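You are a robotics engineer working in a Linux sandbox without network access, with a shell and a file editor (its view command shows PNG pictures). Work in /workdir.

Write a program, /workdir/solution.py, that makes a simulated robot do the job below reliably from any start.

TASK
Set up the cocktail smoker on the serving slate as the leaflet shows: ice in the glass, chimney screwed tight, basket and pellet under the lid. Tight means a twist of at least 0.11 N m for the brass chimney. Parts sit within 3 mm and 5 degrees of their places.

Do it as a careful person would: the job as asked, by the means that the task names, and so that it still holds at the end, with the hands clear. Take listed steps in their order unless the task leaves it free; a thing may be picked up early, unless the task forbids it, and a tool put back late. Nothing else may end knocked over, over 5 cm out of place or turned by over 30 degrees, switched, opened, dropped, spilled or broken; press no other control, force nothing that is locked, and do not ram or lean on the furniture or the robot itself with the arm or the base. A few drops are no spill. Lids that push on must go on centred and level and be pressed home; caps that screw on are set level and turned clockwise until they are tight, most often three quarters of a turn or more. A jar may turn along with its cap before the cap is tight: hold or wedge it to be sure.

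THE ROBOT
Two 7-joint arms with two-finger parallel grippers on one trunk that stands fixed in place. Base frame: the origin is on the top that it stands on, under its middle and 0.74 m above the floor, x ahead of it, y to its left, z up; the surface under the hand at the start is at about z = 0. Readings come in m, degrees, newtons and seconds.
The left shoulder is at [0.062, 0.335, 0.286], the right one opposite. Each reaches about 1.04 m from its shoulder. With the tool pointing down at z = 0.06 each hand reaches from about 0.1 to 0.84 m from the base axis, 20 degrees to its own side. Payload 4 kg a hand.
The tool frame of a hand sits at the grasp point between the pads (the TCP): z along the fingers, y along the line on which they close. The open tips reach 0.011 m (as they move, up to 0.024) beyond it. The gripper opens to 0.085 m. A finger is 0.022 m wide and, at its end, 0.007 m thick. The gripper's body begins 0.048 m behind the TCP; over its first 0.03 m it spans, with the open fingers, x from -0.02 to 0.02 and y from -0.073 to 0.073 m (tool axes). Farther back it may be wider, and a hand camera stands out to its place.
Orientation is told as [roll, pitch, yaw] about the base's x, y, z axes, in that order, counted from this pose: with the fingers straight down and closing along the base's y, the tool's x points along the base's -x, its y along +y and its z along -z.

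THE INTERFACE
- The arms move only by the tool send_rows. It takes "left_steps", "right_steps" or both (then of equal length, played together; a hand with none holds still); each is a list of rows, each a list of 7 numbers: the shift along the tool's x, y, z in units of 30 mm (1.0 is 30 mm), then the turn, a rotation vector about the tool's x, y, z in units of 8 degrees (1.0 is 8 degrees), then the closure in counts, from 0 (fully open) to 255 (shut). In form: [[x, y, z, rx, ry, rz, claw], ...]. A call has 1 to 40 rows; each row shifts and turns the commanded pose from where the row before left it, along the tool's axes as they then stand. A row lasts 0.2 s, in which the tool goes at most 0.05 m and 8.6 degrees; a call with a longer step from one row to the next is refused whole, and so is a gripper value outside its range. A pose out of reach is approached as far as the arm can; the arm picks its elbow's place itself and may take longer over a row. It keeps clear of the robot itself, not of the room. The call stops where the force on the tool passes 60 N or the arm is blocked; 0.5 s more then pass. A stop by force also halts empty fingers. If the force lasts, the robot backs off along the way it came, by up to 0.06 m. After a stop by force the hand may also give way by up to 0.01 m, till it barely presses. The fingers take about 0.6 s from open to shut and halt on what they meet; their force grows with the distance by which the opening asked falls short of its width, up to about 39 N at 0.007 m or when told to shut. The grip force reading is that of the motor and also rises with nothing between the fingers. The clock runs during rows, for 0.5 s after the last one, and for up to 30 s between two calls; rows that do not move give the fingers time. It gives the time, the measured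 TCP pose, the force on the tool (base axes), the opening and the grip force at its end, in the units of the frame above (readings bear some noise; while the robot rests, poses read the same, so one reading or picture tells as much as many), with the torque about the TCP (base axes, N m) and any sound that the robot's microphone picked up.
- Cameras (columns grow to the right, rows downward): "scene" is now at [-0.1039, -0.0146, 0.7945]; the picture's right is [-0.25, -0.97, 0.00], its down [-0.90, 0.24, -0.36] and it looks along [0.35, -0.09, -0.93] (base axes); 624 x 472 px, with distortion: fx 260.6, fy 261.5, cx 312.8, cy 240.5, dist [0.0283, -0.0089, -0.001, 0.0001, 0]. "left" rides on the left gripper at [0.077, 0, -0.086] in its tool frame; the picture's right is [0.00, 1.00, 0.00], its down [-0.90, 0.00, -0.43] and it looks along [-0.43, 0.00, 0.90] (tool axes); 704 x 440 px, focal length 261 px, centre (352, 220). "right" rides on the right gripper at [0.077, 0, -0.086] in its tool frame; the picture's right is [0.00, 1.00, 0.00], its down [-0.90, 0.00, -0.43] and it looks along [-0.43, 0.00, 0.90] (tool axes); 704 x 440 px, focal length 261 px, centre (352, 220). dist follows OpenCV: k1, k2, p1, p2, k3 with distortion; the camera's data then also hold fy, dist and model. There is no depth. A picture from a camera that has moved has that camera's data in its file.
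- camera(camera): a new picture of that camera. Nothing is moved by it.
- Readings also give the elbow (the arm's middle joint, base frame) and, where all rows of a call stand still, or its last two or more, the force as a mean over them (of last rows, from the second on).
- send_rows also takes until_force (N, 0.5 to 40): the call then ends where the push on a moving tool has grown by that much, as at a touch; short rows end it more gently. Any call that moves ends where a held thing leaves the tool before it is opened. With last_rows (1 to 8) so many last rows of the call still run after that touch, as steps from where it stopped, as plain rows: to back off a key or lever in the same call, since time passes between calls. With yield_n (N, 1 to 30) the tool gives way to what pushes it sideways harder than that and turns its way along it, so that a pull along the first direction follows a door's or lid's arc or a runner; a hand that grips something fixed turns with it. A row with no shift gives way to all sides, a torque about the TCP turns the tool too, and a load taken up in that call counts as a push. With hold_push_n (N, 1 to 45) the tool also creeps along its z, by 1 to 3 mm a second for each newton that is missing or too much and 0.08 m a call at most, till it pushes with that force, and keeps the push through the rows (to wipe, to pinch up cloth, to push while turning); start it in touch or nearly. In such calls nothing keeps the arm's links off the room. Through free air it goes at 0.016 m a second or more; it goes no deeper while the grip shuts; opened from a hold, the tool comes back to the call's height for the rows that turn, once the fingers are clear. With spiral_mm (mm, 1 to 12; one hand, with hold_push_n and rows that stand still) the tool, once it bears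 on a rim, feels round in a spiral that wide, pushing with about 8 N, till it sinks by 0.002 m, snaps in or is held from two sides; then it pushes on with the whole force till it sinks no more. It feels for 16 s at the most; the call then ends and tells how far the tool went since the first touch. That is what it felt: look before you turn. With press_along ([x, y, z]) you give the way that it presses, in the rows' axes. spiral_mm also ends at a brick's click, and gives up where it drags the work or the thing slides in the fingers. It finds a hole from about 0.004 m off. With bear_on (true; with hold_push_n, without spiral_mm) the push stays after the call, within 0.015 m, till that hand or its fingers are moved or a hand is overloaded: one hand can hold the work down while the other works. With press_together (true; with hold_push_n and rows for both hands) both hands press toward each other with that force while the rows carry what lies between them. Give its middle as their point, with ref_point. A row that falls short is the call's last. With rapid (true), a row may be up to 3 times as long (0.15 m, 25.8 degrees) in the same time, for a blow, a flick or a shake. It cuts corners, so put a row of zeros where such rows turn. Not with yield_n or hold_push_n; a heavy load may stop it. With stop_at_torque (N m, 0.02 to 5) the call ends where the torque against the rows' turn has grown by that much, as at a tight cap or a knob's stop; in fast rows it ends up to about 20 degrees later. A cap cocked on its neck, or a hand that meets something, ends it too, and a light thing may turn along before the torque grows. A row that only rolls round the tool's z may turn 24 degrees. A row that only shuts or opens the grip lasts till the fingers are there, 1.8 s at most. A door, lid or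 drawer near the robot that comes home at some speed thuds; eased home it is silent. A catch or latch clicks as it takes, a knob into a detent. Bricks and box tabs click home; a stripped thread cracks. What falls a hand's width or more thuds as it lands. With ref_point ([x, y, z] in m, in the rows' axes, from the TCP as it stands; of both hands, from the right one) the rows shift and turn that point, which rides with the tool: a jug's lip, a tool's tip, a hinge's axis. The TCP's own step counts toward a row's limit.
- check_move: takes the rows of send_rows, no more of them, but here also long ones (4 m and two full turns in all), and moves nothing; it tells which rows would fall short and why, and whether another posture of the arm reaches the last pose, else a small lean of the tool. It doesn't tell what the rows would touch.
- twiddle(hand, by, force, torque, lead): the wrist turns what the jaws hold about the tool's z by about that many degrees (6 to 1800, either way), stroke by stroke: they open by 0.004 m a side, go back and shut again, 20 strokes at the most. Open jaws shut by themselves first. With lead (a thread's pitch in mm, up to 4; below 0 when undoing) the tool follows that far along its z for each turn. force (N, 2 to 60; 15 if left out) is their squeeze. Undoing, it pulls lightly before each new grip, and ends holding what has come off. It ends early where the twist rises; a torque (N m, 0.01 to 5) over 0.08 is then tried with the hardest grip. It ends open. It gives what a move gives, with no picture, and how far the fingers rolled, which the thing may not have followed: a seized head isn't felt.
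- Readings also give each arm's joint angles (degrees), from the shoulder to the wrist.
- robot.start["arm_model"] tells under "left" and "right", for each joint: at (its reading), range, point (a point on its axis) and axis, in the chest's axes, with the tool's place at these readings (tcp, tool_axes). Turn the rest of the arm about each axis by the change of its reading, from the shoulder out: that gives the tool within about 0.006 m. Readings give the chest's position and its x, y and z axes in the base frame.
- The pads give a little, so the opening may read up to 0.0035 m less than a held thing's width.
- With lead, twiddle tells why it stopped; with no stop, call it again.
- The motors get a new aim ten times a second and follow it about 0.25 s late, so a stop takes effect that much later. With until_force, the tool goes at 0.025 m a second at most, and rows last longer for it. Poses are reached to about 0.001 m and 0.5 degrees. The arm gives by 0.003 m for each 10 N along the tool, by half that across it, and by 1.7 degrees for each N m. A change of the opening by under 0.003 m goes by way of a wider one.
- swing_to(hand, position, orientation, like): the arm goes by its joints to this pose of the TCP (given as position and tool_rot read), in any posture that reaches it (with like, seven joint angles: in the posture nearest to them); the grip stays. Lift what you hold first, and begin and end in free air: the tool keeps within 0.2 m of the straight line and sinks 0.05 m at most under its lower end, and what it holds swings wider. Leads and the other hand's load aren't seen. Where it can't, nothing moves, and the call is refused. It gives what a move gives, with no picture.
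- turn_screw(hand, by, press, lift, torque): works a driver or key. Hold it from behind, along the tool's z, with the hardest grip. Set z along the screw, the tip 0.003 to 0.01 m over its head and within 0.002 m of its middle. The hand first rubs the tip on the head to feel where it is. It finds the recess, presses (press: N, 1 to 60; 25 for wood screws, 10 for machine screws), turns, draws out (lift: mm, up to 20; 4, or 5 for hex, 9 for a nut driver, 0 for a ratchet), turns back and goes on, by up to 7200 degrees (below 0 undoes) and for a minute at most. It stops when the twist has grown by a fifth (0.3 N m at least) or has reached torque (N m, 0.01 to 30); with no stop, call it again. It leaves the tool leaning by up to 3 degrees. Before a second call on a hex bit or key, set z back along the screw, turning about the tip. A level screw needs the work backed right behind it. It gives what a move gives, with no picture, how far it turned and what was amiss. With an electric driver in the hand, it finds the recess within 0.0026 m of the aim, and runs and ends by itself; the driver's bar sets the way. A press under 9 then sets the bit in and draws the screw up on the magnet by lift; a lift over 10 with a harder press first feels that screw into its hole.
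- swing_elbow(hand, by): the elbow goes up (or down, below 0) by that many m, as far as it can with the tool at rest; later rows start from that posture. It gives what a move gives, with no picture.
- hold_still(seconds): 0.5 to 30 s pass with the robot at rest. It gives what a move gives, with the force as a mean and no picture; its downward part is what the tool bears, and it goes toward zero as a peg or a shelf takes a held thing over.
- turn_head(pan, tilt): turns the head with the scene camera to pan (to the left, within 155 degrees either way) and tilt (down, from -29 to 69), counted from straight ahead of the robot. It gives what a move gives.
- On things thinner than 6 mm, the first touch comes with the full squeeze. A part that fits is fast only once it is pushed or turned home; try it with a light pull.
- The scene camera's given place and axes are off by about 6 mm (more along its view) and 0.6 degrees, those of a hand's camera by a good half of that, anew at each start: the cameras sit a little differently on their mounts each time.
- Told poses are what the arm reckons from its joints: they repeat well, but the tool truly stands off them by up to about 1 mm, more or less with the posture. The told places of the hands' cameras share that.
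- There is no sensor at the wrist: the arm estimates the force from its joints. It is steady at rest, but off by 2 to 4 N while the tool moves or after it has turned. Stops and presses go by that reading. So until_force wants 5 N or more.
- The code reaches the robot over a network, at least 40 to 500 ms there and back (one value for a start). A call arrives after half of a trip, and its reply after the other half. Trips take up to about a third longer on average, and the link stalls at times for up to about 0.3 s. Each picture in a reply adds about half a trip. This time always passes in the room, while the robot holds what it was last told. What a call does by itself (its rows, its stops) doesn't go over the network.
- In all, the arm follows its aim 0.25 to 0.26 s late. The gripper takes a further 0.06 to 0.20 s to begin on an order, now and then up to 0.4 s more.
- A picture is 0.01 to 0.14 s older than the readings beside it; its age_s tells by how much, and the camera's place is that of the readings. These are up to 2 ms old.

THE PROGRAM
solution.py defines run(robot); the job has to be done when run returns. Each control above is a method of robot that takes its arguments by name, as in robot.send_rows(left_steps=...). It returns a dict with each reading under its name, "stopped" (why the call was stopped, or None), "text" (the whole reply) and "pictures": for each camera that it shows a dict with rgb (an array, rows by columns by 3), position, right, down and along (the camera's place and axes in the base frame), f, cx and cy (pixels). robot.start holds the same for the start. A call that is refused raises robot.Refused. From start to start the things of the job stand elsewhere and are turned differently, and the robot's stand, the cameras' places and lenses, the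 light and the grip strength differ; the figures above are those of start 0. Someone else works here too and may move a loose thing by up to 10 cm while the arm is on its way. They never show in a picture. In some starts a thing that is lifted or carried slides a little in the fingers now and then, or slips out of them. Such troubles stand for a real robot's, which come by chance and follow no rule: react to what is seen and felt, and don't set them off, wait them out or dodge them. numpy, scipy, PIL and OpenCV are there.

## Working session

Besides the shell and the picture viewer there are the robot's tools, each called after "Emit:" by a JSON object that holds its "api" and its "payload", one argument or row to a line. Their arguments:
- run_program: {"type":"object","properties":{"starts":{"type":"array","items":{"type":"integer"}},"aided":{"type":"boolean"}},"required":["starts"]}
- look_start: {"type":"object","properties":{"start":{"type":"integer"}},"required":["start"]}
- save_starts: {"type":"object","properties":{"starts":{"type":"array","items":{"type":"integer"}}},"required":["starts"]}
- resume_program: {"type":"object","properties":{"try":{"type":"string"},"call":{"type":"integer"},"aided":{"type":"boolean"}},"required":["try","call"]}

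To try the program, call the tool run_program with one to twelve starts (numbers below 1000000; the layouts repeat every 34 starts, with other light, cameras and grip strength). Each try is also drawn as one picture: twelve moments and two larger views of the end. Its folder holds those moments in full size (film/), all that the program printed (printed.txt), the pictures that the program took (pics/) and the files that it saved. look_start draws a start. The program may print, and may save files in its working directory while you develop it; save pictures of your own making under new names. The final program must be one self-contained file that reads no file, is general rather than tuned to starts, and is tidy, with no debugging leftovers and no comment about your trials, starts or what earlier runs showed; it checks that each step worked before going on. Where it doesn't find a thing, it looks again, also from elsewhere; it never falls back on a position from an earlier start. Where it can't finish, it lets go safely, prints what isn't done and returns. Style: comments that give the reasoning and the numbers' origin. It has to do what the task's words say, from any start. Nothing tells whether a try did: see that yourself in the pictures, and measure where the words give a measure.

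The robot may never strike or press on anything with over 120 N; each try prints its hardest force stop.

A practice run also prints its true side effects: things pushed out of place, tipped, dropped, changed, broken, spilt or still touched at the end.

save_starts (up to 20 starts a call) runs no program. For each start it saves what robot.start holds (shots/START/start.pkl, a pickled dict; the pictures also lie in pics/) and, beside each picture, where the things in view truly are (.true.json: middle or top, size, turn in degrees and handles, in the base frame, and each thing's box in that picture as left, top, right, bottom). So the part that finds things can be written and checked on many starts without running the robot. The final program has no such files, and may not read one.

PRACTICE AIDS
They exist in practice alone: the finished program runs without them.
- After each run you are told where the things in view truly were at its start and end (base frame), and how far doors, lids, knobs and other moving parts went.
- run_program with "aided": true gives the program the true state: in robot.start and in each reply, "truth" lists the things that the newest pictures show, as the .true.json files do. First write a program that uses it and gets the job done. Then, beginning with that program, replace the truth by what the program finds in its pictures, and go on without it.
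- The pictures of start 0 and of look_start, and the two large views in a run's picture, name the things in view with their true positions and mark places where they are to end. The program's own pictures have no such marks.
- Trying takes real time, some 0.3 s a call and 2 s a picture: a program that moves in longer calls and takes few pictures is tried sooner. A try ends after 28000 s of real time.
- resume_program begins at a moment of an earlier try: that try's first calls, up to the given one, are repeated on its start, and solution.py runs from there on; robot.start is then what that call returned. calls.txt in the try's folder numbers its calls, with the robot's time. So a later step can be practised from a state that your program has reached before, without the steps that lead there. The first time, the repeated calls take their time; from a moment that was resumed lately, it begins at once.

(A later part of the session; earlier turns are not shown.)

```bash
cd /workdir; wc src/*.py dev/wrap.py; cat src/a_head.py src/b_parts.py
```

```text
   82   294  2381 src/a_head.py
  191  1397 11021 src/b_parts.py
  196  1266 10826 src/c_find.py
  147   960  7983 src/c_sight.py
  201  1215  9751 src/d_arm.py
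  168  1304 10170 src/e_room.py
  452  2523 22979 src/f_job.py
  121   460  6564 dev/wrap.py
 1558  9419 81675 total
"""Sets up the cocktail smoker on its serving slate, in the order of the leaflet.

The hands' cameras survey the table and calibrate themselves on the parts. Each part is then
looked at closely, carried low, centred on what bears it and lowered till it is felt to sit.
Lengths are in metres, angles in degrees and forces in newtons, unless said otherwise.
"""
from itertools import combinations, islice, product

import cv2
import numpy as np
from scipy import ndimage
from scipy.linalg import block_diag
from scipy.spatial.transform import Rotation

UP = np.array([0.0, 0.0, 1.0])


class Setback(Exception):
    """A step went wrong in a way that another attempt may mend."""


def wrap(angle, period=360.0):
    return (angle + period / 2) % period - period / 2


def bearing(vector):
    return np.degrees(np.arctan2(vector[1], vector[0]))


def unit(vectors):
    return vectors / np.maximum(np.linalg.norm(vectors, axis=-1, keepdims=True), 1e-9)


def turn(axes, angles):
    return Rotation.from_euler(axes, angles, degrees=True).as_matrix()


def frame(origin, axes=np.eye(3)):
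    result = np.eye(4)
    result[:3, :3], result[:3, 3] = axes, origin
    return result


def standing(x, y, z=0.0, yaw=0.0):
    return frame([x, y, z], turn("z", yaw))


def carry(place, points):
    """Points of a frame, told in the frame that it is given in."""
    return np.asarray(points) @ place[:3, :3].T + place[:3, 3]


def carry_edges(place, edges):
    return np.hstack([carry(place, edges[:, :3]), edges[:, 3:] @ place[:3, :3].T])


def carry_balls(place, balls):
    return np.column_stack([carry(place, balls[:, :3]), balls[:, 3]])


def nudged(place, step):
    """The frame after a small step [shift, rotation vector] about its own origin."""
    return frame(place[:3, 3] + step[:3], Rotation.from_rotvec(step[3:]).as_matrix() @ place[:3, :3])


def step_between(place, other):
    spin = Rotation.from_matrix(other[:3, :3] @ place[:3, :3].T).as_rotvec()
    return np.concatenate([other[:3, 3] - place[:3, 3], spin])


def tilt(place):
    return np.degrees(np.arccos(np.clip(place[2, 2], -1, 1)))


def lean(place, yaw):
    """How far a frame's z leans toward the yaw."""
    axis = turn("z", -yaw) @ place[:3, 2]
    return np.degrees(np.arctan2(axis[0], axis[2]))


def thinned(rows, count):
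    return rows[np.unique(np.linspace(0, len(rows) - 1, count).astype(int))]


# ---------------------------------------------------------------------------------------------
# The parts. A part's frame is at the middle of its foot with z along its axis. Sizes (in mm)
# and colours are measured on the kit itself.
# ---------------------------------------------------------------------------------------------

def circle(radius, height, x=0.0):
    """Rows of [point, tangent] round a level circle, about 3 mm apart."""
    angles = np.linspace(0, 2 * np.pi, max(20, int(radius / 0.0005)), endpoint=False)
    out = np.column_stack([np.cos(angles), np.sin(angles), 0 * angles])
    return np.hstack([radius * out + [x, 0, height], np.cross(UP, out)])


def line(start, end):
    """Rows of [point, tangent] along a line, about 3 mm apart."""
    span = np.subtract(end, start)
    count = int(np.linalg.norm(span) / 0.003)
    points = start + (np.arange(count)[:, None] + 1) / (count + 1) * span
    return np.hstack([points, np.tile(unit(span), (count, 1))])


class Turned:
    """A solid of revolution, from the corners (radius, height) of its half section."""

    def __init__(self, colour, *corners, shown=None, place=np.eye(4)):
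        self.colour, self.place, self.inverse = colour, place, np.linalg.inv(place)
        self.corners = np.array(corners) / 1000
        self.sides = list(zip(self.corners, np.roll(self.corners, -1, axis=0)))
        rings = self.corners if shown is None else self.corners[list(shown)]
        self.creases = np.vstack([circle(r, z) for r, z in rings if r])
        # The section in cells of 0.25 mm, a cell thinner so that the solid hides no own edge.
        section = cv2.fillPoly(np.zeros((480, 200), np.uint8), [np.int32(self.corners * 4000 + [0, 2])], 1)
        self.section = cv2.erode(section, np.ones((3, 3))).astype(bool)
        middles = np.vstack([line([r0, 0, z0], [r1, 0, z1])[::2] for (r0, z0), (r1, z1) in self.sides if r0 + r1])
        self.skin = carry(place, np.vstack([circle(r, z)[::3, :3] for r, _, z in middles[:, :3]]))
        self.bounds = carry(place, np.vstack([circle(r, z)[:, :3] for r, z in self.corners if r]))

    def holds(self, points):
        x, y, z = np.moveaxis(carry(self.inverse, points) * 4000, -1, 0)
        return self.section[np.clip(z + 2.5, 0, 479).astype(int), np.minimum(np.hypot(x, y) + 0.5, 199).astype(int)]

    def distance(self, points):
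        x, y, z = carry(self.inverse, points).T
        from_corners = np.column_stack([np.hypot(x, y), z])[:, None] - self.corners
        spans = np.roll(self.corners, -1, axis=0) - self.corners
        shares = np.clip(np.sum(from_corners * spans, axis=2) / np.sum(spans ** 2, axis=1), 0, 1)
        gaps = np.linalg.norm(from_corners - shares[..., None] * spans, axis=2)
        return gaps.min(axis=1) * ~self.holds(points)

    def edges(self, eye):
        """The creases, and the lines along which the curved sides turn away from the eye."""
        eye = carry(self.inverse, eye)
        rows = [self.creases]
        for (r0, z0), (r1, z1) in self.sides:
            if z1 - z0 < 0.004:
                continue
            grazing = (r0 + (r1 - r0) * (eye[2] - z0) / (z1 - z0)) / max(np.hypot(*eye[:2]), 1e-6)
            if abs(grazing) < 1:
                for angle in np.arctan2(eye[1], eye[0]) + np.arccos(grazing) * np.array([1, -1]):
                    out = np.array([np.cos(angle), np.sin(angle), 0])
                    rows.append(line(r0 * out + z0 * UP, r1 * out + z1 * UP))
        return carry_edges(self.place, np.vstack(rows))


class Block:
    """A box, with the mouths of any recesses as further edges."""

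    def __init__(self, colour, size, mouths=(), rounding=0.0):
        self.colour, self.middle = colour, UP * size / 2000
        self.half = (np.array(size) / 2 - rounding) / 1000
        corners = [self.middle + signs * self.half for signs in product((-1, 1), repeat=3)]
        sides = [line(a, b) for a, b in combinations(corners, 2) if np.sum(a != b) == 1]
        self.creases = np.vstack([*sides, *mouths])
        self.rounding = rounding / 1000
        spread = np.linspace(-0.85, 0.85, 7)
        self.skin = self.middle + np.array(list(product(spread, spread, [1]))) * size / 2000
        self.bounds = self.middle + (np.vstack(sides)[:, :3] - self.middle) * (1 + self.rounding / self.half)

    def holds(self, points):
        return np.all(np.abs(points - self.middle) < self.half + 0.7 * self.rounding - 0.0003, axis=-1)

    def distance(self, points):
        beyond = np.maximum(np.abs(points - self.middle) - self.half, 0)
        return np.linalg.norm(beyond, axis=1) - self.rounding

    def edges(self, eye):
        if not self.rounding:
            return self.creases
        # A rounded edge shows only where it is the outline, and there at its tangent ray.
        points, tangents = np.hsplit(self.creases, 2)
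        corner = unit((points - self.middle) * (1 - np.abs(tangents)))
        out = unit(np.cross(eye - points, tangents))
        lean = np.sum(out * corner, axis=1, keepdims=True)
        return np.hstack([points + self.rounding * np.sign(lean) * out, tangents])[np.abs(lean[:, 0]) > 0.7]


class Part:
    """grip: the height of the fingertips on it and its width there. waist: the height of the
    pads' middles and its width, for standing it up. rim: the height over the table of what it must pass on its way in, and
    seat that of its foot once it is in. period: the turn after which it looks the same again,
    0 if it is round. tumbles: the tilts at which it can lie after a fall."""

    def __init__(self, name, *solids, grip=(0, 0), waist=(0, 0), rim=0, seat=0, period=0, tumbles=()):
        self.name, self.solids, self.period, self.tumbles = name, solids, period, tumbles
        self.grip, self.waist, (self.rim, self.seat) = np.array([grip, waist, (rim, seat)]) / 1000
        self.points = np.vstack([np.vstack([solid.skin, solid.bounds]) for solid in solids])
        self.height = self.points[:, 2].max()
        self.radius = np.hypot(*self.points[:, :2].T).max()
        self.middle = UP * self.height / 2
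        self.reach = np.linalg.norm(self.points - self.middle, axis=1).max()
        self.clear = solids[0].colour is CLEAR

    def distance(self, place, points):
        """From the points to the part; exact only where it is near."""
        gaps = np.linalg.norm(points - carry(place, self.middle), axis=1) - self.reach
        near = gaps < 0.03
        if near.any():
            local = carry(np.linalg.inv(place), points[near])
            gaps[near] = np.min([solid.distance(local) for solid in self.solids], axis=0)
        return gaps

    def hides(self, place, points, eye):
        """Which of the points it hides from the eye."""
        inverse = np.linalg.inv(place)
        points, eye = carry(inverse, points), carry(inverse, eye)
        rays = unit(eye - points)
        abreast = np.maximum(np.sum((self.middle - points) * rays, axis=1), 0)
        hidden = np.linalg.norm(points + abreast[:, None] * rays - self.middle, axis=1) < self.reach
        if hidden.any():
            steps = np.maximum(abreast[hidden, None] - self.reach, 0) + np.arange(0.001, 2 * self.reach, 0.002)
            passed = points[hidden, None] + steps[..., None] * rays[hidden, None]
            hidden[hidden] = np.any([solid.holds(passed).any(axis=1) for solid in self.solids], axis=0)
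        return hidden


# Ranges of brightness, redness and yellowness, as View.tones tells them.
STONE = ((-0.7, -0.15), (0.09, 0.16), (0.06, 0.14))
RED = ((-0.9, 0.1), (0.6, 1.3), (-0.05, 0.3))
OAK = ((-0.7, 0.25), (0.32, 0.52), (0.28, 0.55))
BROWN = ((-0.7, 0.1), (0.3, 0.55), (0.2, 0.55))
WALNUT = ((-1.1, -0.25), (0.2, 0.42), (0.07, 0.25))
BRASS = ((-1.0, 0.6), (0.12, 0.55), (0.52, 1.5))
BLACK = ((-2.5, -0.7), (-0.04, 0.12), (-0.05, 0.1))
STEEL = ((-0.8, 1.0), (0.05, 0.2), (0.03, 0.16))
CLEAR = ((-0.5, 1.0), (-0.03, 0.2), (-0.03, 0.16))
WHITE = ((0.25, 1.2), (0.09, 0.22), (0.06, 0.2))
TABLE = ((-0.9, 0.4), (-0.04, 0.045), (-0.04, 0.04))
GLASS_RECESS, TORCH_RECESS = -0.028, 0.058    # along the slate, from its middle
SLATE = Part("serving slate",
             Block(STONE, (179.6, 104.6, 18),
                   mouths=(circle(0.033, 0.018, GLASS_RECESS), circle(0.0175, 0.018, TORCH_RECESS))),
             period=360)
DISH = Part("ice dish", Turned(WHITE, (0, 0), (31, 0), (35.5, 10), (33, 10), (29, 4), (0, 4), shown=(1, 2)))
GLASS = Part("rocks glass",
             Turned(CLEAR, (0, 0), (32, 0), (33.5, 83), (32, 84.5), (30.5, 83), (27.8, 14), (0, 14)),
             grip=(60, 66.5), waist=(45, 65.5), rim=18, seat=8, tumbles=(89, 180))
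ICE = Part("ice block", Block(CLEAR, (36, 36, 36), rounding=4), grip=(27, 36), rim=92, seat=22, period=90)
SEAL = Part("rim seal",
            Turned(RED, (25.5, 0), (30, 0), (30, 7), (34.5, 7), (34.5, 11), (25.5, 10.5)),
            grip=(5, 68.5), waist=(-10, 60), rim=92, seat=85, tumbles=(180,))
TOP = Part("smoke top",
           Turned(OAK, (12.5, 0), (24.5, 0), (24.5, 9), (44, 9), (44, 17), (40, 20), (25.4, 20),
                  (25.4, 35.5), (12.5, 35.5), shown=(0, 1, 2, 3, 4, 6, 7, 8)),
           grip=(24, 51), waist=(-8.5, 49), rim=96, seat=88, tumbles=(180,))
CHIMNEY = Part("brass chimney",
               Turned(BRASS, (7.5, 0), (11.5, 0), (11.5, 10), (18.4, 10), (18.4, 27.5), (15, 27.5),
                      (15, 14), (7.5, 14)),
               grip=(15, 37.5), waist=(18, 37.5), rim=124, seat=114, tumbles=(55, 90, 180))
BASKET = Part("mesh basket",
              Turned(STEEL, (0, 0), (13.5, 0), (13.7, 24), (12.1, 24), (12, 2), (0, 2)),
              grip=(17, 27), waist=(17.5, 27), rim=142, seat=128, tumbles=(90, 180))
PELLET = Part("wood pellet",
              Turned(BROWN, (0, 0), (8.5, 0), (9.8, 2), (9.8, 31.3), (0, 31.3)),
              grip=(24.5, 20), waist=(18, 20), rim=152, seat=131, tumbles=(90,))
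LID = Part("snuffer lid",
           Turned(WALNUT, (21, 0), (25.5, 0), (25.5, 38), (21, 47), (7, 47), (7, 55), (11, 58), (11, 67),
                  (8, 70), (0, 70), (0, 42), (21, 42)),
           grip=(55, 22), waist=(20, 51), rim=163, seat=124, tumbles=(90, 117))
TORCH = Part("bar torch",
             Turned(BLACK, (0, 0), (16.2, 0), (16.2, 75.5), (12, 80.5), (0, 80.5)),
             Turned(STEEL, (0, 80.5), (13, 80.5), (13, 103.4), (11, 106), (0, 106), shown=(2,)),
             Turned(BRASS, (0, 12), (6, 12), (6, 23.2), (7, 23.2), (7, 34), (0, 34), shown=(3, 4),
                    place=frame([0, 0, 0.098], turn("y", 90))),
             grip=(87, 26), waist=(48, 33), rim=18, seat=8, period=360, tumbles=(90,))
# The leaflet's steps: each part, and the one that it is centred on.
STEPS = {GLASS: SLATE, ICE: GLASS, SEAL: GLASS, TOP: SEAL, CHIMNEY: TOP, BASKET: CHIMNEY,
         PELLET: BASKET, LID: TOP, TORCH: SLATE}
RECESSES = {GLASS: GLASS_RECESS, TORCH: TORCH_RECESS}
THREAD = 0.0045    # by so much the chimney stands over its seat till it is screwed home
FLOORS = {DISH: 0.004, SLATE: 0.018}    # what a loose part may stand on, besides the table
```

```bash
cd /workdir; cat src/c_sight.py src/c_find.py
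```

```text
# ---------------------------------------------------------------------------------------------
# Seeing. A part's edges are drawn into the pictures and its place is shifted until they lie on
# edges that the pictures show.
# ---------------------------------------------------------------------------------------------

CAMERA_ON_TOOL = frame([0.077, 0.0, -0.086], turn("zy", [90, -25.5]))
ALONG_NORMAL = np.arange(-10, 10.1, 0.5)    # where an edge is looked for, in pixels
# How far off an edge may be in each turn of a fit, in pixels.
WIDE, FINE = (5, 4, 4, 3, 3, 2, 1.5, 1, 1), (2.5, 2, 1.5, 1, 1, 1)


class View:
    """A picture from a hand's camera."""

    def __init__(self, arm, picture):
        self.arm = arm
        self.told = frame(picture["position"], np.column_stack([picture[axis] for axis in ("right", "down", "along")]))
        self.tool = self.told @ np.linalg.inv(CAMERA_ON_TOOL)
        self.focus = picture["f"]
        self.centre = np.array([picture["cx"], picture["cy"]]) - 0.5
        rgb = cv2.GaussianBlur(np.float32(picture["rgb"]), (0, 0), 0.7)
        # Colours are told against the blue table, which takes out brightness and colour cast.
        lit = cv2.resize(rgb, None, fx=1 / 8, fy=1 / 8, interpolation=cv2.INTER_AREA).reshape(-1, 3)
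        blueness = np.log((lit[:, 2] + 30) / (lit[:, 0] + 30))
        self.table = np.median(lit[blueness > np.percentile(blueness, 92) - 0.06], axis=0)
        self.rgb = rgb / np.maximum(self.table, 1)
        self.open = np.pad(np.ones(np.subtract(rgb.shape[:2], 4), np.uint8), 2)
        for corners in hand_blocks(arm.opening):
            self.cover(carry(self.tool, corners))

    def cover(self, points):
        """Leaves out what lies behind these points, which ride with the hand."""
        outline = cv2.convexHull(np.int32(self.project(points).round()))
        cv2.polylines(cv2.fillConvexPoly(self.open, outline, 0), [outline], True, 0, 4)

    @property
    def camera(self):
        return self.told @ self.arm.mount

    def project(self, points):
        seen = carry(np.linalg.inv(self.camera), points)
        return self.centre + self.focus * seen[..., :2] / np.maximum(seen[..., 2:], 1e-3)

    @staticmethod
    def sample(image, pixels):
        flat = np.float32(pixels).reshape(-1, 2)
        # OpenCV wants the pixels as a map of moderate width.
        rows = np.pad(flat, ((0, 256 - len(flat) % 256), (0, 0))).reshape(-1, 256, 2)
        values = cv2.remap(image, rows, None, cv2.INTER_LINEAR)
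        return values.reshape(-1, *image.shape[2:])[:len(flat)].reshape(pixels.shape[:-1] + image.shape[2:])

    def tones(self, pixels):
        """(brightness, redness, yellowness) as logarithms; the table has 0, 0, 0."""
        red, green, blue = np.moveaxis(np.log(self.sample(self.rgb, pixels) * 0.9 + 0.1), -1, 0)
        return np.stack([(red + green + blue) / 3, red - green, green - blue], axis=-1)

    def shows(self, points, things):
        shown = self.sample(self.open, self.project(points)) > 0
        for part, place in things.items():
            shown[shown] = ~part.hides(place, points[shown], self.camera[:3, 3])
        return shown

    def edges_of(self, part, things):
        """The rows [point, tangent] of the part's edges in sight, in its own frame."""
        place = things[part]
        eye = carry(np.linalg.inv(place), self.camera[:3, 3])
        edges = np.vstack([solid.edges(eye) for solid in part.solids])
        return edges[self.shows(carry(place, edges[:, :3]), things)]

    def trace(self, part, edges, place):
        """The contrast across each edge point, and the pixels by which the point shifts for a
        step of the part (base axes) and of the camera on its mount."""
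        camera = self.camera
        points, tangents = np.hsplit(carry_edges(np.linalg.inv(camera) @ place, edges), 2)
        normals = unit(np.cross(points, tangents)[:, :2])
        flat = points[:, :2] / points[:, 2:]
        pixels = self.centre + self.focus * flat
        outward = pixels - self.project(carry(place, part.middle))
        normals *= np.where(np.sum(normals * outward, axis=1, keepdims=True) < 0, -1, 1)
        slope = np.column_stack([normals, -np.sum(normals * flat, axis=1)]) * self.focus / points[:, 2:]
        by_mount = -np.hstack([slope, np.cross(points, slope)])
        slope = slope @ camera[:3, :3].T
        by_place = np.hstack([slope, np.cross(edges[:, :3] @ place[:3, :3].T, slope)])
        steps = np.arange(-10.5, 10.6, 0.5)[:, None]
        colours = self.sample(self.rgb, pixels[:, None] + steps * normals[:, None])
        contrast = np.linalg.norm(stress_hue(colours[:, 2:] - colours[:, :-2]), axis=2)
        if part is ICE:
            # Its outline is faint and the lines within it are bright: seek the outermost edge.
            contrast = np.minimum(3 * contrast, 0.25) + 0.03 * contrast
            beyond = ndimage.maximum_filter1d(contrast, 7, axis=1)[:, np.minimum(np.arange(41) + 7, 40)]
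            contrast = np.maximum(contrast - 0.8 * beyond, 0)
        return contrast, by_place, by_mount


def stress_hue(rgb):
    """A change of hue counts for more than one of brightness, which a shadow makes as well."""
    return rgb @ np.float32(2.5 * np.eye(3) - 0.5)


def nearest_edges(contrast, window, blur=0.0):
    """For each edge point, how far off the best edge within the window is, and its clearness."""
    if blur:
        contrast = ndimage.gaussian_filter1d(np.minimum(contrast, 0.3), 2 * blur, axis=1)
    before, here, after = contrast[:, :-2], contrast[:, 1:-1], contrast[:, 2:]
    clear = here ** 2 / (here ** 2 + 0.08 ** 2) * ((here >= before) & (here > after))
    offsets = ALONG_NORMAL[1:-1] + 0.25 * (after - before) / np.maximum(2 * here - before - after, 1e-6) * (clear > 0)
    best = np.arange(len(here)), np.argmax(clear * here ** 0.3 * np.exp(-0.5 * (offsets / window) ** 2), axis=1)
    return offsets[best], clear[best] * np.exp(-0.5 * (offsets[best] / window) ** 2)


def leeway(across, up, tip, yaw):
    """How far a place is expected to be off, as a covariance; from millimetres and degrees."""
    return np.diag([across / 1000, across / 1000, up / 1000, *np.radians([tip, tip, yaw])]) ** 2


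def fit(views, things, leeways, windows=WIDE, mounts=()):
    """Shifts the parts that have a leeway, and the cameras of the arms in mounts, till the
    edges match. Gives the new places of all things."""
    things, expected = dict(things), dict(things)
    slots = {key: slice(6 * i, 6 * i + 6) for i, key in enumerate([*leeways, *mounts])}
    firmness = np.linalg.inv(block_diag(*leeways.values(), *[leeway(3.5, 4.5, 0.4, 0.4)] * len(mounts)))
    for turn_number, window in enumerate(windows):
        if turn_number % 3 == 0:
            sightings = [(view, part, view.edges_of(part, things)) for view in views for part in leeways]
        strayed = [step_between(expected[part], things[part]) for part in leeways]
        strayed += [step_between(np.eye(4), arm.mount) for arm in mounts]
        matrix, pull = firmness.copy(), -firmness @ np.concatenate(strayed)
        for view, part, edges in sightings:
            if len(edges) < 8:
                continue
            contrast, by_place, by_mount = view.trace(part, edges, things[part])
            offsets, weights = nearest_edges(contrast, window, max(window - 2, 0) * 0.7)
            slopes = np.zeros((len(edges), len(pull)))
            slopes[:, slots[part]] = by_place
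            if view.arm in mounts:
                slopes[:, slots[view.arm]] = by_mount
            # Neighbouring points err together, so each counts as if it were a pixel off.
            matrix += slopes.T * weights @ slopes
            pull += slopes.T * weights @ offsets
        step = np.linalg.solve(matrix, pull)
        for part in leeways:
            things[part] = nudged(things[part], step[slots[part]])
        for arm in mounts:
            arm.mount = nudged(arm.mount, step[slots[arm]])
    return things


def likeness(tones, colour):
    """1 within the colour's ranges, fading beyond them by about the pictures' grain."""
    low, high = np.float32(colour).T
    beyond = np.maximum(np.maximum(low - tones, tones - high), 0) / np.float32([0.1, 0.025, 0.025])
    return np.exp(-np.sum(beyond ** 2, axis=-1))


def match(views, things, part):
    """The share of the part's edges that the views bear out, times that of its skin."""
    edges_found, skin_found = [np.zeros(5)], [np.zeros(1)]
    for view in views:
        edges = view.edges_of(part, things)
        if len(edges):
            edges_found.append(nearest_edges(view.trace(part, edges, things[part])[0], 0.8)[1])
        for solid in part.solids:
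            skin = carry(things[part], solid.skin)
            tones = view.tones(view.project(skin[view.shows(skin, things)]))
            skin_found.append(likeness(tones, solid.colour))
    return np.concatenate(edges_found).mean() * np.sqrt(np.concatenate(skin_found).mean())


def best_fit(views, things, part, guesses, loose=leeway(3, 1, 1, 10), windows=WIDE):
    """(match, place) of the guess that fits best. Another must do plainly better than the first."""
    fits = [fit(views, {**things, part: guess}, {part: loose}, windows) for guess in guesses]
    matches = np.array([match(views, fitted, part) for fitted in fits])
    best = np.argmax(matches) if matches.max() > 1.05 * matches[0] else 0
    return matches[best], fits[best][part]


def is_gone(view, things, part):
    """Whether the view shows nothing but bare table where the part was."""
    points = carry(things[part], part.points)
    others = {other: place for other, place in things.items() if other is not part}
    if np.linalg.norm(points[0] - view.camera[:3, 3]) > 0.5 or view.shows(points, others).mean() < 0.8:
        return False
    bare = likeness(view.tones(view.project(points)), TABLE).mean()
    return bare > 0.7 and match([view], fit([view], things, {part: leeway(1, 1, 0.1, 3)}), part) < 0.1


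# ---------------------------------------------------------------------------------------------
# Finding. Thrown onto a level plane, all views agree on what lies at that plane's height.
# ---------------------------------------------------------------------------------------------

def lies(part, fallen):
    """The ways in which the part may rest on a floor, with its middle over the origin."""
    for tipped in (0, *part.tumbles) if fallen else (0,):
        yaws = np.arange(0, 360 if tipped % 180 else part.period or 1, 5 if part is SLATE else 15)
        # A fallen torch rolls on till its nozzle props it.
        for spin, yaw in product((-75, 75) if tipped and part is TORCH else (0,), yaws):
            axes = turn("zyz", [spin, tipped, yaw])
            yield frame([*-(axes @ part.middle)[:2], -np.min(part.points @ axes[2])], axes)


def askew(part, seat):
    """The ways in which the part may sit in its seat, or hang on the rim round it."""
    yield seat
    for yaw, (tipped, by) in product(range(0, 360, 60), ((0, 0.004), (10, 0.004), (20, 0.008))):
        rise = 0 if part is ICE else min(part.rim - part.seat, part.radius * np.radians(tipped or 90))
        axes = turn("zyz", [-yaw, tipped * (part is not ICE), yaw])
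        yield seat @ frame(turn("z", yaw) @ [-by, 0, rise], axes)


class Sweep:
    CELL = 0.002
    WAYS = np.radians(np.arange(0, 180, 22.5))

    def __init__(self, views, low, high):
        self.views, self.low, self.maps = views, np.array(low), {}
        x, y = np.meshgrid(*[np.arange(a, b, self.CELL) for a, b in zip(low, high)], indexing="ij")
        self.grid = np.stack([x, y, 0 * x], axis=-1)

    def blend(self, height, measure):
        """The mean of a measure over the views; the nearer ones have more say."""
        total, says = 0.0, 0.1
        for view in self.views:
            pixels = view.project(self.grid + UP * height)
            distance = np.linalg.norm(self.grid + UP * height - view.camera[:3, 3], axis=-1)
            say = np.float32(view.sample(view.open, pixels) * (0.4 / np.maximum(distance, 0.35)) ** 4)
            total, says = total + say * measure(view, pixels), says + say
        return total / says

    def edge_map(self, height):
        """For each of the WAYS, how plainly an edge runs that way through each cell."""
        def plainness(view, pixels):
            dx, dy = np.gradient(stress_hue(view.sample(view.rgb, pixels)), axis=(0, 1))
            xx, xy, yy = (np.einsum("ijk,ijk->ij", a, b) for a, b in ((dx, dx), (dx, dy), (dy, dy)))
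            cos, sin = np.float32([np.cos(self.WAYS), np.sin(self.WAYS)])[..., None, None]
            return ((xx * sin ** 2 - 2 * xy * sin * cos + yy * cos ** 2) / (xx + yy + 0.04 ** 2)) ** 3

        level = round(height / 0.004)
        if level not in self.maps:
            self.maps[level] = self.blend(level * 0.004, plainness)
        return self.maps[level]

    def colour_map(self, height, colour):
        level = round(height / 0.008)
        if (level, colour) not in self.maps:
            self.maps[level, colour] = self.blend(
                level * 0.008, lambda view, pixels: likeness(view.tones(pixels), colour))
        return self.maps[level, colour]

    def footprint(self, points):
        hull = cv2.convexHull(np.int32(np.round((points[:, :2] - self.low) / self.CELL))[:, ::-1].copy())
        return cv2.fillConvexPoly(np.zeros(self.grid.shape[:2], np.uint8), hull, 1) > 0

    def score(self, part, lie, bare):
        """For each cell, how well the part would fit there, lying so and seen from above."""
        def at(cells, point):
            return np.roll(cells, -np.round(point[:2] / self.CELL).astype(int), axis=(0, 1))

        eye = carry(np.linalg.inv(lie), 10 * UP)
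        edges = carry_edges(lie, np.vstack([solid.edges(eye) for solid in part.solids]))
        edges = edges[~part.hides(lie, edges[:, :3], 10 * UP) & (np.abs(edges[:, 5]) < 0.7)]
        edges = edges[edges[:, 2] > np.min(carry(lie, part.points)[:, 2]) + 0.008]
        edge = np.array([at(self.edge_map(row[2])[round(bearing(row[3:]) / 22.5) % 8], row)
                         for row in thinned(edges, 50)])
        if part.clear:
            # With no colour to go by, its outline has to show on all four sides.
            edge = np.prod([side.mean(axis=0) for side in np.array_split(np.abs(edge), 4)], axis=0) ** 0.25
        else:
            edge = edge.mean(axis=0) + 0.1
        colour = []
        for solid in part.solids:
            skin = carry(lie, solid.skin + 0.12 * (solid.skin.mean(axis=0) - solid.skin))
            cells = bare if part.clear else self.colour_map(skin[:, 2].mean(), solid.colour)
            colour += [at(cells, point) for point in thinned(skin, 25)]
        return edge * np.mean(colour, axis=0)

    def guesses(self, part, things, fallen=False):
        """(score, place) of where the part may be among the things: best first, no two alike."""
        bare = np.minimum(1.4 * self.colour_map(0, TABLE), 1)
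        floor, free = np.zeros(bare.shape), np.ones(bare.shape, bool)
        for other, place in things.items():
            covered = self.footprint(carry(place, other.points * [0.85, 0.85, 1]))
            if other in FLOORS:
                floor[covered] = FLOORS[other]
                bare[covered] = fallen or other is DISH
            elif other is not part:
                free[covered] = False
        # What is printed on the leaflets has no bare floor round it.
        free = free * np.minimum(0.4 + 1.5 * ndimage.uniform_filter(bare, int(2 * part.reach / self.CELL) + 25), 1)
        found = []
        for lie, raised_by in product(lies(part, fallen), (0, FLOORS[SLATE]) if fallen else (0,)):
            fitting = free * (np.abs(floor - raised_by) < 0.009)
            if not fitting.any():
                continue
            score = self.score(part, standing(0, 0, raised_by) @ lie, bare) * fitting
            peaks = np.argwhere((score == ndimage.maximum_filter(score, 11)) & (score > 0))
            for i, j in peaks[np.argsort(-score[tuple(peaks.T)])[:8]]:
                found.append((score[i, j], frame(self.grid[i, j] + UP * floor[i, j]) @ lie))
        given = []
        for score, place in sorted(found, key=lambda pair: -pair[0]):
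            steps = [step_between(place, other) for other in given]
            if all(np.linalg.norm(step[:3]) > 0.015 or np.linalg.norm(step[3:]) > 0.5 for step in steps):
                given.append(place)
                yield score, place

    def find(self, part, things, fallen, refuted):
        """(match, place) of the guess that the views bear out best; refuted places count less."""
        guesses, found = list(islice(self.guesses(part, things, fallen), 16 if fallen else 6)), [(0, None)]
        for score, guess in guesses:
            if score > 0.4 * guesses[0][0]:
                quality, place = best_fit(self.views, things, part, [guess], leeway(4, 0.1, 0.05, 10))
                doubts = sum(np.linalg.norm((place - other)[:3, 3]) < 0.02 for other in refuted)
                found.append((quality * 0.8 ** doubts, place))
        return max(found, key=lambda pair: pair[0])

    def clutter(self, known):
        """The distance to all that is not among the known sets of points, as a function.

        Where no view shows bare table something stands, up to where a view sees past it."""
        table = self.colour_map(0, TABLE) > 0.4
        centre, size, angle = cv2.minAreaRect(np.float32(self.grid[ndimage.binary_opening(table, iterations=4)][:, :2]))
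        taken = self.footprint(cv2.boxPoints((centre, np.subtract(size, 0.03), angle))) & ~table
        taken &= ~ndimage.binary_dilation(np.any([self.footprint(points) for points in known], axis=0), iterations=4)
        taken = ndimage.binary_opening(taken)[::2, ::2]
        pasts = []
        for view in self.views:
            pixels = np.indices(view.open.shape[::-1]).T
            pasts.append(cv2.erode(np.uint8(likeness(view.tones(pixels), TABLE) > 0.6) * view.open, np.ones((3, 3))))
        layers = []
        for height in np.arange(0, 0.3, 2 * self.CELL):
            layers.append(taken.copy())
            points = self.grid[::2, ::2][taken] + UP * height
            if height > 0.01:
                taken[taken] = ~np.any([view.sample(past, view.project(points))
                                        for view, past in zip(self.views, pasts)], axis=0)
        field = np.float32(ndimage.distance_transform_edt(~np.stack(layers, axis=-1)))

        def distance(points):
            cells = (points - [*self.low, 0]) / (2 * self.CELL)
            within = np.clip(cells, 0, np.array(field.shape) - 1)
            return 2 * self.CELL * (ndimage.map_coordinates(field, within.T, order=1) + np.linalg.norm(cells - within, axis=1))
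        return distance
```

```bash
cd /workdir; cat src/d_arm.py src/e_room.py
```

```text
# ---------------------------------------------------------------------------------------------
# The arms. A tool pose is [x, y, z, yaw, pitch]: the closing line always stays level, so the
# pads lie flat on an upright part however far the hand leans.
# ---------------------------------------------------------------------------------------------

FINGERS_DOWN = np.diag([-1.0, 1.0, -1.0])
FULL_OPENING = 0.0853
ROW_SHIFT, ROW_TURN = 0.030, 8.0                     # the units of a row
UPPER_ARM, FOREARM, HAND = 0.4208, 0.3144, 0.3095    # from arm_model; HAND is wrist to TCP
# Shoulder to wrist with the elbow bent by 141 and by 22 degrees, inside its range of 145 to 2.
NEAREST, FARTHEST = 0.265, 0.722
ALOFT = 0.35    # a swing may sink by 0.05, and the leaflets stand 0.27 high


def tool_frame(pose):
    return frame(pose[:3], turn("yz", [pose[4], pose[3]]) @ FINGERS_DOWN)


def shifted(pose, by):
    return pose + [*by, 0.0, 0.0]


def raised(pose, by):
    return shifted(pose, by * UP)


def backed(pose, by):
    return shifted(pose, -by * tool_frame(pose)[:3, 2])


def tip_reach(opening):
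    """How far the tips stand beyond the TCP: they swing on links of 57 mm."""
    return np.sqrt(0.057 ** 2 - (opening / 2 - 0.0052) ** 2) - 0.0325


def hand_balls(opening):
    """The hand, its camera and the wrist as balls [x, y, z, radius] in the tool's frame."""
    tip, half = tip_reach(opening), opening / 2
    knuckle = np.array([half + 0.024, tip - 0.050])
    hinge = np.array([0.052 + 0.14 * opening, -0.070])
    finger = [(x, half + 0.0035, tip - 0.003, 0.004) for x in (-0.008, 0.0, 0.008)]
    for x in (-0.006, 0.006):
        finger += [(x, half + 0.007, tip - back, 0.007) for back in (0.013, 0.023, 0.033)]
        finger += [(x * 1.4, half + 0.010, tip - 0.046, 0.011)]
        finger += [(x, *(knuckle + (hinge - knuckle) * k), 0.011) for k in (0, 0.33, 0.67, 1)]
    finger += [(0.077, 0.015, -0.095, 0.022), (0.055, 0.025, -0.155, 0.025)]
    trunk = [(0, 0, z, 0.039) for z in (-0.085, -0.11, -0.135)] + [(0.05, 0, -0.105, 0.025)]
    trunk += [(0, 0, z, 0.046) for z in np.arange(-0.17, -0.33, -0.03)]
    return np.vstack([finger, np.array(finger) * [1, -1, 1, 1], trunk])


def hand_blocks(opening):
    """What the hand hides of its own camera's picture, as corners of boxes in the tool's frame."""
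    tip, half = tip_reach(opening), opening / 2
    blocks = [product((-0.02, 0.02), (-0.045, 0.045), (-0.052, -0.07))]
    for side in (1, -1):
        blocks.append(product((-0.0115, 0.0115), (side * half, side * (half + 0.015)), (tip, tip - 0.045)))
        blocks.append(product((-0.018, 0.018), (side * half, side * (half + 0.045)), (tip - 0.038, -0.075)))
    return np.array([list(block) for block in blocks])


class Arm:
    def __init__(self, robot, side):
        self.robot, self.side = robot, side
        self.sense = 1.0 if side == "right" else -1.0    # the arms are mirrored
        self.shoulder = np.array([0.06, -0.33 * self.sense, 0.286])
        self.front = np.array([0.36, -0.42 * self.sense, ALOFT, 180.0, 0.0])
        self.rest = np.array([0.22, -0.88 * self.sense, ALOFT, 180 - 75 * self.sense, 0.0])
        self.claw, self.parked = 0.0, False
        self.mount = np.eye(4)    # how the camera truly sits, against its told place
        # The readings are off by a constant from the camera's place, in which all is measured.
        self.bias, self.looks = np.zeros(6), 0
        self.note(robot.start)

    def note(self, reply):
        self.reply = reply
        self.opening = float(self.read("grip_width"))
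        read = frame(self.read("position"), turn("xyz", self.read("tool_rot")) @ FINGERS_DOWN)
        self.frame = nudged(read, self.bias)

    def read(self, name):
        return np.array(self.reply[f"{self.side}_{name}"])

    def look(self):
        view = View(self, self.robot.camera(camera=self.side)["pictures"][self.side])
        self.looks += 1
        self.bias += step_between(self.frame, view.tool) / self.looks
        self.frame = view.tool
        return view

    @property
    def pose(self):
        """The present pose; its yaw is counted on through the wrist's range, not wrapped."""
        _, pitch, yaw = Rotation.from_matrix(self.frame[:3, :3] @ FINGERS_DOWN).as_euler("xyz", degrees=True)
        pose = np.array([*self.frame[:3, 3], yaw, pitch])
        wound = self.middle_yaw(pose) + self.sense * self.read("joint angles")[6]
        pose[3] = wound + wrap(yaw - wound)
        return pose

    def wrist(self, pose):
        return backed(pose, HAND)[:3] - self.shoulder

    def middle_yaw(self, pose):
        """The yaw with the last joint in the middle of its range: camera away from the arm."""
        return bearing(self.wrist(pose)) + 180.0

    def winding(self, pose):
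        return wrap(pose[3] - self.middle_yaw(pose))

    def unwound(self, pose):
        """The same pose with the yaw that lies within the wrist's range."""
        return np.array([*pose[:3], self.middle_yaw(pose) + self.winding(pose), pose[4]])

    def upright(self, point, winding):
        return np.array([*point, bearing(point - self.shoulder) + 180.0 + winding, 0.0])

    def arc(self, start, goal):
        """Poses on to the goal by which the wrist keeps its distance round the shoulder."""
        (x0, y0, _), (x1, y1, _) = self.wrist(start), self.wrist(goal)
        poses = np.linspace(start, goal, 5)
        for pose, radius in zip(poses, np.linspace(np.hypot(x0, y0), np.hypot(x1, y1), 5)):
            out = self.wrist(pose)[:2]
            pose[:2] += radius * unit(out) - out
        return poses[1:]

    def shortfall(self, pose, rises):
        """By how much the pose is out of reach after each rise; below 0, the room to spare."""
        x, y, z = self.wrist(pose)
        span = np.hypot(np.hypot(x, y), z + np.asarray(rises))
        # Right over the shoulder the arm would have to spin round.
        return np.maximum(np.maximum(NEAREST - span, span - FARTHEST), 0.17 - np.hypot(x, y))

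    def posture(self, pose):
        """With the elbow straight up: the arm's heading, the upper arm's bow and the elbow's bend."""
        wrist = self.wrist(pose)
        span = np.linalg.norm(wrist)
        elbow = np.arccos((span ** 2 - UPPER_ARM ** 2 - FOREARM ** 2) / (2 * UPPER_ARM * FOREARM))
        rise = np.arccos((span ** 2 + UPPER_ARM ** 2 - FOREARM ** 2) / (2 * UPPER_ARM * span))
        return bearing(wrist), np.degrees(np.arccos(wrist[2] / span) - rise), np.degrees(elbow)

    def wrist_bend(self, pose):
        heading, bow, elbow = self.posture(pose)
        return tilt(turn("yz", [bow + elbow, heading]).T @ tool_frame(pose)[:3, :3])

    def send(self, rows, **options):
        rows = np.array(rows, float).tolist()
        for first in range(0, len(rows), 40):
            self.note(self.robot.send_rows(**{f"{self.side}_steps": rows[first:first + 40]}, **options))
            if self.reply["stopped"]:
                break
        return self.reply["stopped"]

    def rows(self, poses):
        frames = [self.frame, *map(tool_frame, poses)]
        steps = [step_between(np.eye(4), np.linalg.inv(a) @ b) for a, b in zip(frames, frames[1:])]
        return np.array([[*step[:3] / ROW_SHIFT, *np.degrees(step[3:]) / ROW_TURN, self.claw] for step in steps])

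    def can_follow(self, poses):
        """The robot's own verdict, which also knows how far it keeps from itself."""
        return "fall short" not in self.robot.check_move(**{f"{self.side}_steps": self.rows(poses).tolist()})["text"]

    def reach_for(self, *poses, pace=0.03, **options):
        """Straight lines through the poses, by at most pace in a row, as far as it gets."""
        path = [self.pose]
        for pose in poses:
            change = pose - path[-1]
            rows = max(np.linalg.norm(change[:3]) / pace, np.hypot(*change[3:]) / 7.5, 1)
            path += list(np.linspace(path[-1], pose, int(np.ceil(rows)) + 1)[1:])
        return self.send(self.rows(path[1:]), **options)

    def move(self, *poses, **options):
        """Goes through the poses, and makes up what a quick move ends off by."""
        for path, within in ((poses, 0.003), (poses[-1:], 0.01)):
            stopped = self.reach_for(*path, **options)
            miss = np.linalg.norm(step_between(self.frame, tool_frame(poses[-1])) * [1, 1, 1, 0.1, 0.1, 0.1])
            if stopped or miss > 0.03:
                break
            if miss < within:
                return
        raise Setback(stopped or f"the {self.side} hand stopped {1000 * miss:.0f} mm short")

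    def grip(self, opening, back=0.0):
        self.claw = float(np.clip(255 * (1 - opening / FULL_OPENING), 0, 255))
        self.send([[0, 0, -back / ROW_SHIFT, 0, 0, 0, self.claw]] * (back > 0) + [[0, 0, 0, 0, 0, 0, self.claw]])

    def roll(self, by, pause=0, **options):
        """Turns the hand clockwise, seen from the wrist, after so many rows at rest."""
        rows = max(int(np.ceil(abs(by) / 15)), 5)
        still, turning = ([0, 0, 0, 0, 0, angle / ROW_TURN, self.claw] for angle in (0, by / rows))
        self.send([still] * pause + [turning] * rows, **options)

    def swing(self, pose):
        """Goes by the joints to a fingers-down pose, with the elbow straight up."""
        heading, bow, elbow = self.posture(pose)
        joints = [self.sense * heading, bow, 0, elbow, 0, 180 - bow - elbow, self.sense * self.winding(pose)]
        self.note(self.robot.swing_to(hand=self.side, position=pose[:3].tolist(), like=np.array(joints).tolist(),
                                      orientation=[0.0, 0.0, float(wrap(pose[3]))]))
        if np.linalg.norm(self.pose[:3] - pose[:3]) > 0.02:
            raise Setback(f"the {self.side} arm did not swing round")


# ---------------------------------------------------------------------------------------------
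# What is where, and ways for the hands among it. Choices are made by cost: about 1 for what is
# merely awkward, 10 and more for what would touch something.
# ---------------------------------------------------------------------------------------------

# The robot's own columns as (foot, head, radius): the head's stand and pole, the arms' bases.
COLUMNS = (((0, 0, 0), (0, 0, 0.03), 0.056), ((-0.09, 0, 0.08), (0.045, 0, 0.08), 0.038),
           ((0.015, 0, 0.12), (-0.2, 0, 0.7), 0.028),
           ((0.06, 0.33, 0), (0.06, 0.33, 0.18), 0.047), ((0.06, 0.33, 0.26), (0.06, 0.33, 0.6), 0.07),
           ((0.06, -0.33, 0), (0.06, -0.33, 0.18), 0.047), ((0.06, -0.33, 0.26), (0.06, -0.33, 0.6), 0.07))
LEANS = (0, 5, -5, 10, -10, 15, -15, 20, -20, 25, -25, 30, -30)
# Beyond these pitches the camera, or the wrist, would come down on the table.
LOWEST_PITCH, HIGHEST_PITCH = -40, 65
SPARE = 0.016    # fingers come in 8 mm wide of a part: several times what the cameras are off by


def cheapest(options, limit=np.inf):
    return sorted((option for option in options if option[0] < limit), key=lambda option: option[0])


def grip_pose(part, place, yaw, pitch):
    """The tool pose that holds the upright part; a leaning finger's corner needs more height."""
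    height, width = part.grip
    tips = carry(place, UP * (height + 0.008 * abs(np.sin(np.radians(pitch)))))
    return backed(np.array([*tips, yaw, pitch]), tip_reach(width))


def waist_pose(part, place, yaw, pitch):
    """The tool pose that holds the fallen part, with the pads' middles as near its waist as
    its floor allows."""
    height, width = part.waist
    pose = backed(np.array([*carry(place, UP * height), yaw, pitch]), tip_reach(width) - 0.011)
    balls = carry_balls(tool_frame(pose), hand_balls(width))
    sunk = carry(place, part.points)[:, 2].min() - np.min(balls[:, 2] - balls[:, 3])
    return raised(pose, max(sunk + 0.002, 0))


def clear_of(part, place, pose):
    """The pose, drawn back along the fingers till their tips are 15 mm short of the part."""
    nearest = carry(np.linalg.inv(tool_frame(pose)) @ place, part.points)[:, 2].min()
    return backed(pose, tip_reach(part.grip[1]) - nearest + 0.015)


def loaded_balls(opening, part, hold):
    """The hand with the part that it holds."""
    points = carry(hold, thinned(part.points, 150))
    return np.vstack([hand_balls(opening), np.column_stack([points, np.zeros(len(points))])])


class Room:
    def __init__(self):
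        self.at = {}    # the place of each part
        # The distance from points to all else that stands about.
        self.clutter = lambda points: np.ones(len(points))

    def gaps(self, balls, without=()):
        """The gap between each ball and its surroundings, the table apart."""
        points = balls[..., :3].reshape(-1, 3)
        gaps = self.clutter(points)
        for foot, head, radius in COLUMNS:
            along = np.subtract(head, foot)
            share = np.clip((points - foot) @ along / (along @ along), 0, 1)
            gaps = np.minimum(gaps, np.linalg.norm(points - foot - share[:, None] * along, axis=1) - radius)
        for part, place in self.at.items():
            if part not in without:
                gaps = np.minimum(gaps, part.distance(place, points))
        return gaps.reshape(balls.shape[:-1]) - balls[..., 3]

    def cleared(self, pose):
        """The pose, raised till the open hand has 15 mm all round."""
        rises = np.arange(0, 0.2, 0.01)
        balls = carry_balls(tool_frame(pose), hand_balls(FULL_OPENING)) + rises[:, None, None] * [*UP, 0]
        return raised(pose, rises[np.argmax(np.minimum(self.gaps(balls).min(axis=1), 0.015) - 0.01 * rises)])

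    def stance_cost(self, arm, pose, opening, without=(), rise=0.06):
        """How poor a pose it is to come to along the fingers, and to rise from by that much."""
        shortfall = max(*arm.shortfall(pose, [0, rise]), arm.shortfall(backed(pose, min(rise, 0.04)), 0))
        winding = abs(arm.winding(pose))
        if shortfall > 0 or winding > 165:
            return np.inf
        tool = tool_frame(pose)
        shifts = np.minimum([0, 0.02, 0.04, 0.07, rise, 0.02, 0.04], rise)[:, None] * ([UP] * 5 + [-tool[:3, 2]] * 2)
        balls = carry_balls(tool, hand_balls(min(opening, FULL_OPENING))) + np.pad(shifts, ((0, 0), (0, 1)))[:, None]
        gap, bend = self.gaps(balls, without).min(), arm.wrist_bend(pose)
        # The wrist bends by 117 degrees at most, and when nearly straight it has to spin.
        return (100 * max(0.02 - gap, 0) + 1500 * max(0.005 - gap, 0) + max(bend - 112, 30 - bend, 0) / 4
                + 20 * max(shortfall + 0.02, 0) + 0.6 * (winding / 150) ** 2 + abs(pose[4]) / 20)

    def vantages(self, arm, point):
        """(cost, pose) from which the arm's camera sees the point closely."""
        for pitch, yaw, distance in product((0, 15, -15, 30), range(0, 360, 30), (0.05, 0.09, 0.14)):
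            pose = arm.unwound(backed(np.array([*point, yaw, pitch]), distance))
            yield self.stance_cost(arm, pose, FULL_OPENING, rise=0.02) + 15 * distance, pose

    def transfers(self, arm, part, target):
        """(cost, pose to pick, pose to put) for taking the upright part to the target."""
        source, width = self.at[part], part.grip[1]
        twist = bearing(target[:, 0]) - bearing(source[:, 0])
        # The ice is held by two faces, the torch across its head, clear of nozzle and trigger.
        yaws = bearing(source[:, 0]) + np.arange(0, 360, min(part.period, 180) or 15)
        for pitch in LEANS:
            puts = [grip_pose(part, target, yaw + twist, pitch) for yaw in yaws]
            costs = [self.stance_cost(arm, put, width + 0.008, (part, STEPS[part])) for put in puts]
            for i, yaw in enumerate(yaws):
                pick, j = grip_pose(part, source, yaw, pitch), i if part is TORCH else np.argmin(costs)
                if costs[j] < np.inf:
                    yield costs[j] + self.stance_cost(arm, pick, width + SPARE, (part,), 0.11), pick, puts[j]

    def yards(self, arm, part):
        """(cost, x, y, yaw) of free spots at which the hand has room to lean both ways."""
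        here = carry(self.at[part], part.middle)
        for x, y in [here[:2], *product(np.arange(0.12, 0.55, 0.06), np.arange(-0.42, 0.3, 0.06))]:
            if self.gaps(np.array([[x, y, 0.01, part.reach]]), (part,))[0] > 0.02:
                for yaw in range(0, 360, 30):
                    cost = max(self.stance_cost(arm, np.array([x, y, 0.02, yaw, pitch]), part.waist[1] + SPARE, (part,))
                               for pitch in (LOWEST_PITCH, 15, HIGHEST_PITCH))
                    yield cost + 4 * np.hypot(x - here[0], y - here[1]), x, y, yaw

    def rightings(self, arm, part):
        """(cost, pose to pick, pose to put) for standing the fallen part up by leaning the hand.
        What is upside down goes onto its side first, or just past its edge if it is flat.
        Where the hand has no room to lean, the part is only taken to where it has."""
        place, width = self.at[part], part.waist[1]
        inverted = tilt(place) > 160
        swing = 90 if inverted and len(part.tumbles) > 1 else min(tilt(place), HIGHEST_PITCH - LOWEST_PITCH)
        picks = []
        for yaw in bearing(place[:, 2]) + np.arange(0, 360, 30 if inverted else 180):
            turns = [(pitch, pitch) for pitch in LEANS]
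            for low in np.unique(np.linspace(LOWEST_PITCH, HIGHEST_PITCH - swing, 4)):
                both = [(low, low + swing), (low + swing, low)]
                turns += both if inverted else [both[int(lean(place, yaw) > 0)]]
            for pitch, end in turns:
                pick = waist_pose(part, place, yaw, pitch)
                balls = carry_balls(tool_frame(pick), hand_balls(min(width + SPARE, FULL_OPENING)))
                if np.min(part.distance(place, balls[:, :3]) - balls[:, 3]) > 0.002:
                    picks.append((self.stance_cost(arm, pick, width + SPARE, (part,)) + 7 * (end == pitch), pick, end))
        yards = cheapest(self.yards(arm, part))[:12:3]
        for (cost, pick, end), (more, x, y, yaw) in product(cheapest(picks), yards):
            put = np.array([x, y, 0, yaw, end])
            put[2] = -carry(tool_frame(put) @ np.linalg.inv(tool_frame(pick)) @ place, part.points)[:, 2].min()
            yield cost + more, pick, put

    def ways(self, arm, goal, balls, floor):
        """Lists of poses that lead to the goal, best first: each in one hump, no higher than is
        needed for a gap of 25 mm."""
        start = arm.pose
        change = goal - start
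        count = 3 + int(max(np.linalg.norm(change[:2]) / 0.02, np.hypot(*change[3:]) / 10))
        shares = np.linspace(0, 1, count)[:, None]
        levels = max(floor, min(start[2], goal[2])) + np.arange(0, 0.33, 0.015)
        ways = []
        for bulge in (0, 0.06, -0.06, 0.12, -0.12, 0.18, -0.18):
            path = (start + shares * change) * [1, 1, 0, 1, 1]
            path[:, :3] += bulge * np.sin(np.pi * shares) * unit(np.cross(UP, change[:3]))
            swept = np.array([carry_balls(tool_frame(pose), balls) for pose in path])
            swept = swept[:, None] + levels[:, None, None] * [*UP, 0]
            gaps = np.minimum(self.gaps(swept), swept[..., 2] - swept[..., 3]).min(axis=2)
            costs = levels + 20 * np.maximum(0.025 - gaps, 0) + 300 * np.maximum(0.008 - gaps, 0)
            costs += [100 * np.maximum(arm.shortfall(pose, levels), 0) for pose in path]
            needed = ndimage.maximum_filter1d(costs.argmin(axis=1), 3)
            needed = np.minimum(np.maximum.accumulate(needed), np.maximum.accumulate(needed[::-1])[::-1])
            # Where the goal is the lower end, the hand sinks no faster than evenly.
            path[:, 2] = np.maximum(levels[needed], start[2] + min(change[2], 0) * shares[:, 0])
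            costs = costs[np.arange(count), needed]
            ways.append((costs.mean() + 0.2 * costs.max() + 0.3 * abs(bulge), np.vstack([path, goal])))
        return [way for _, way in cheapest(ways)]
```

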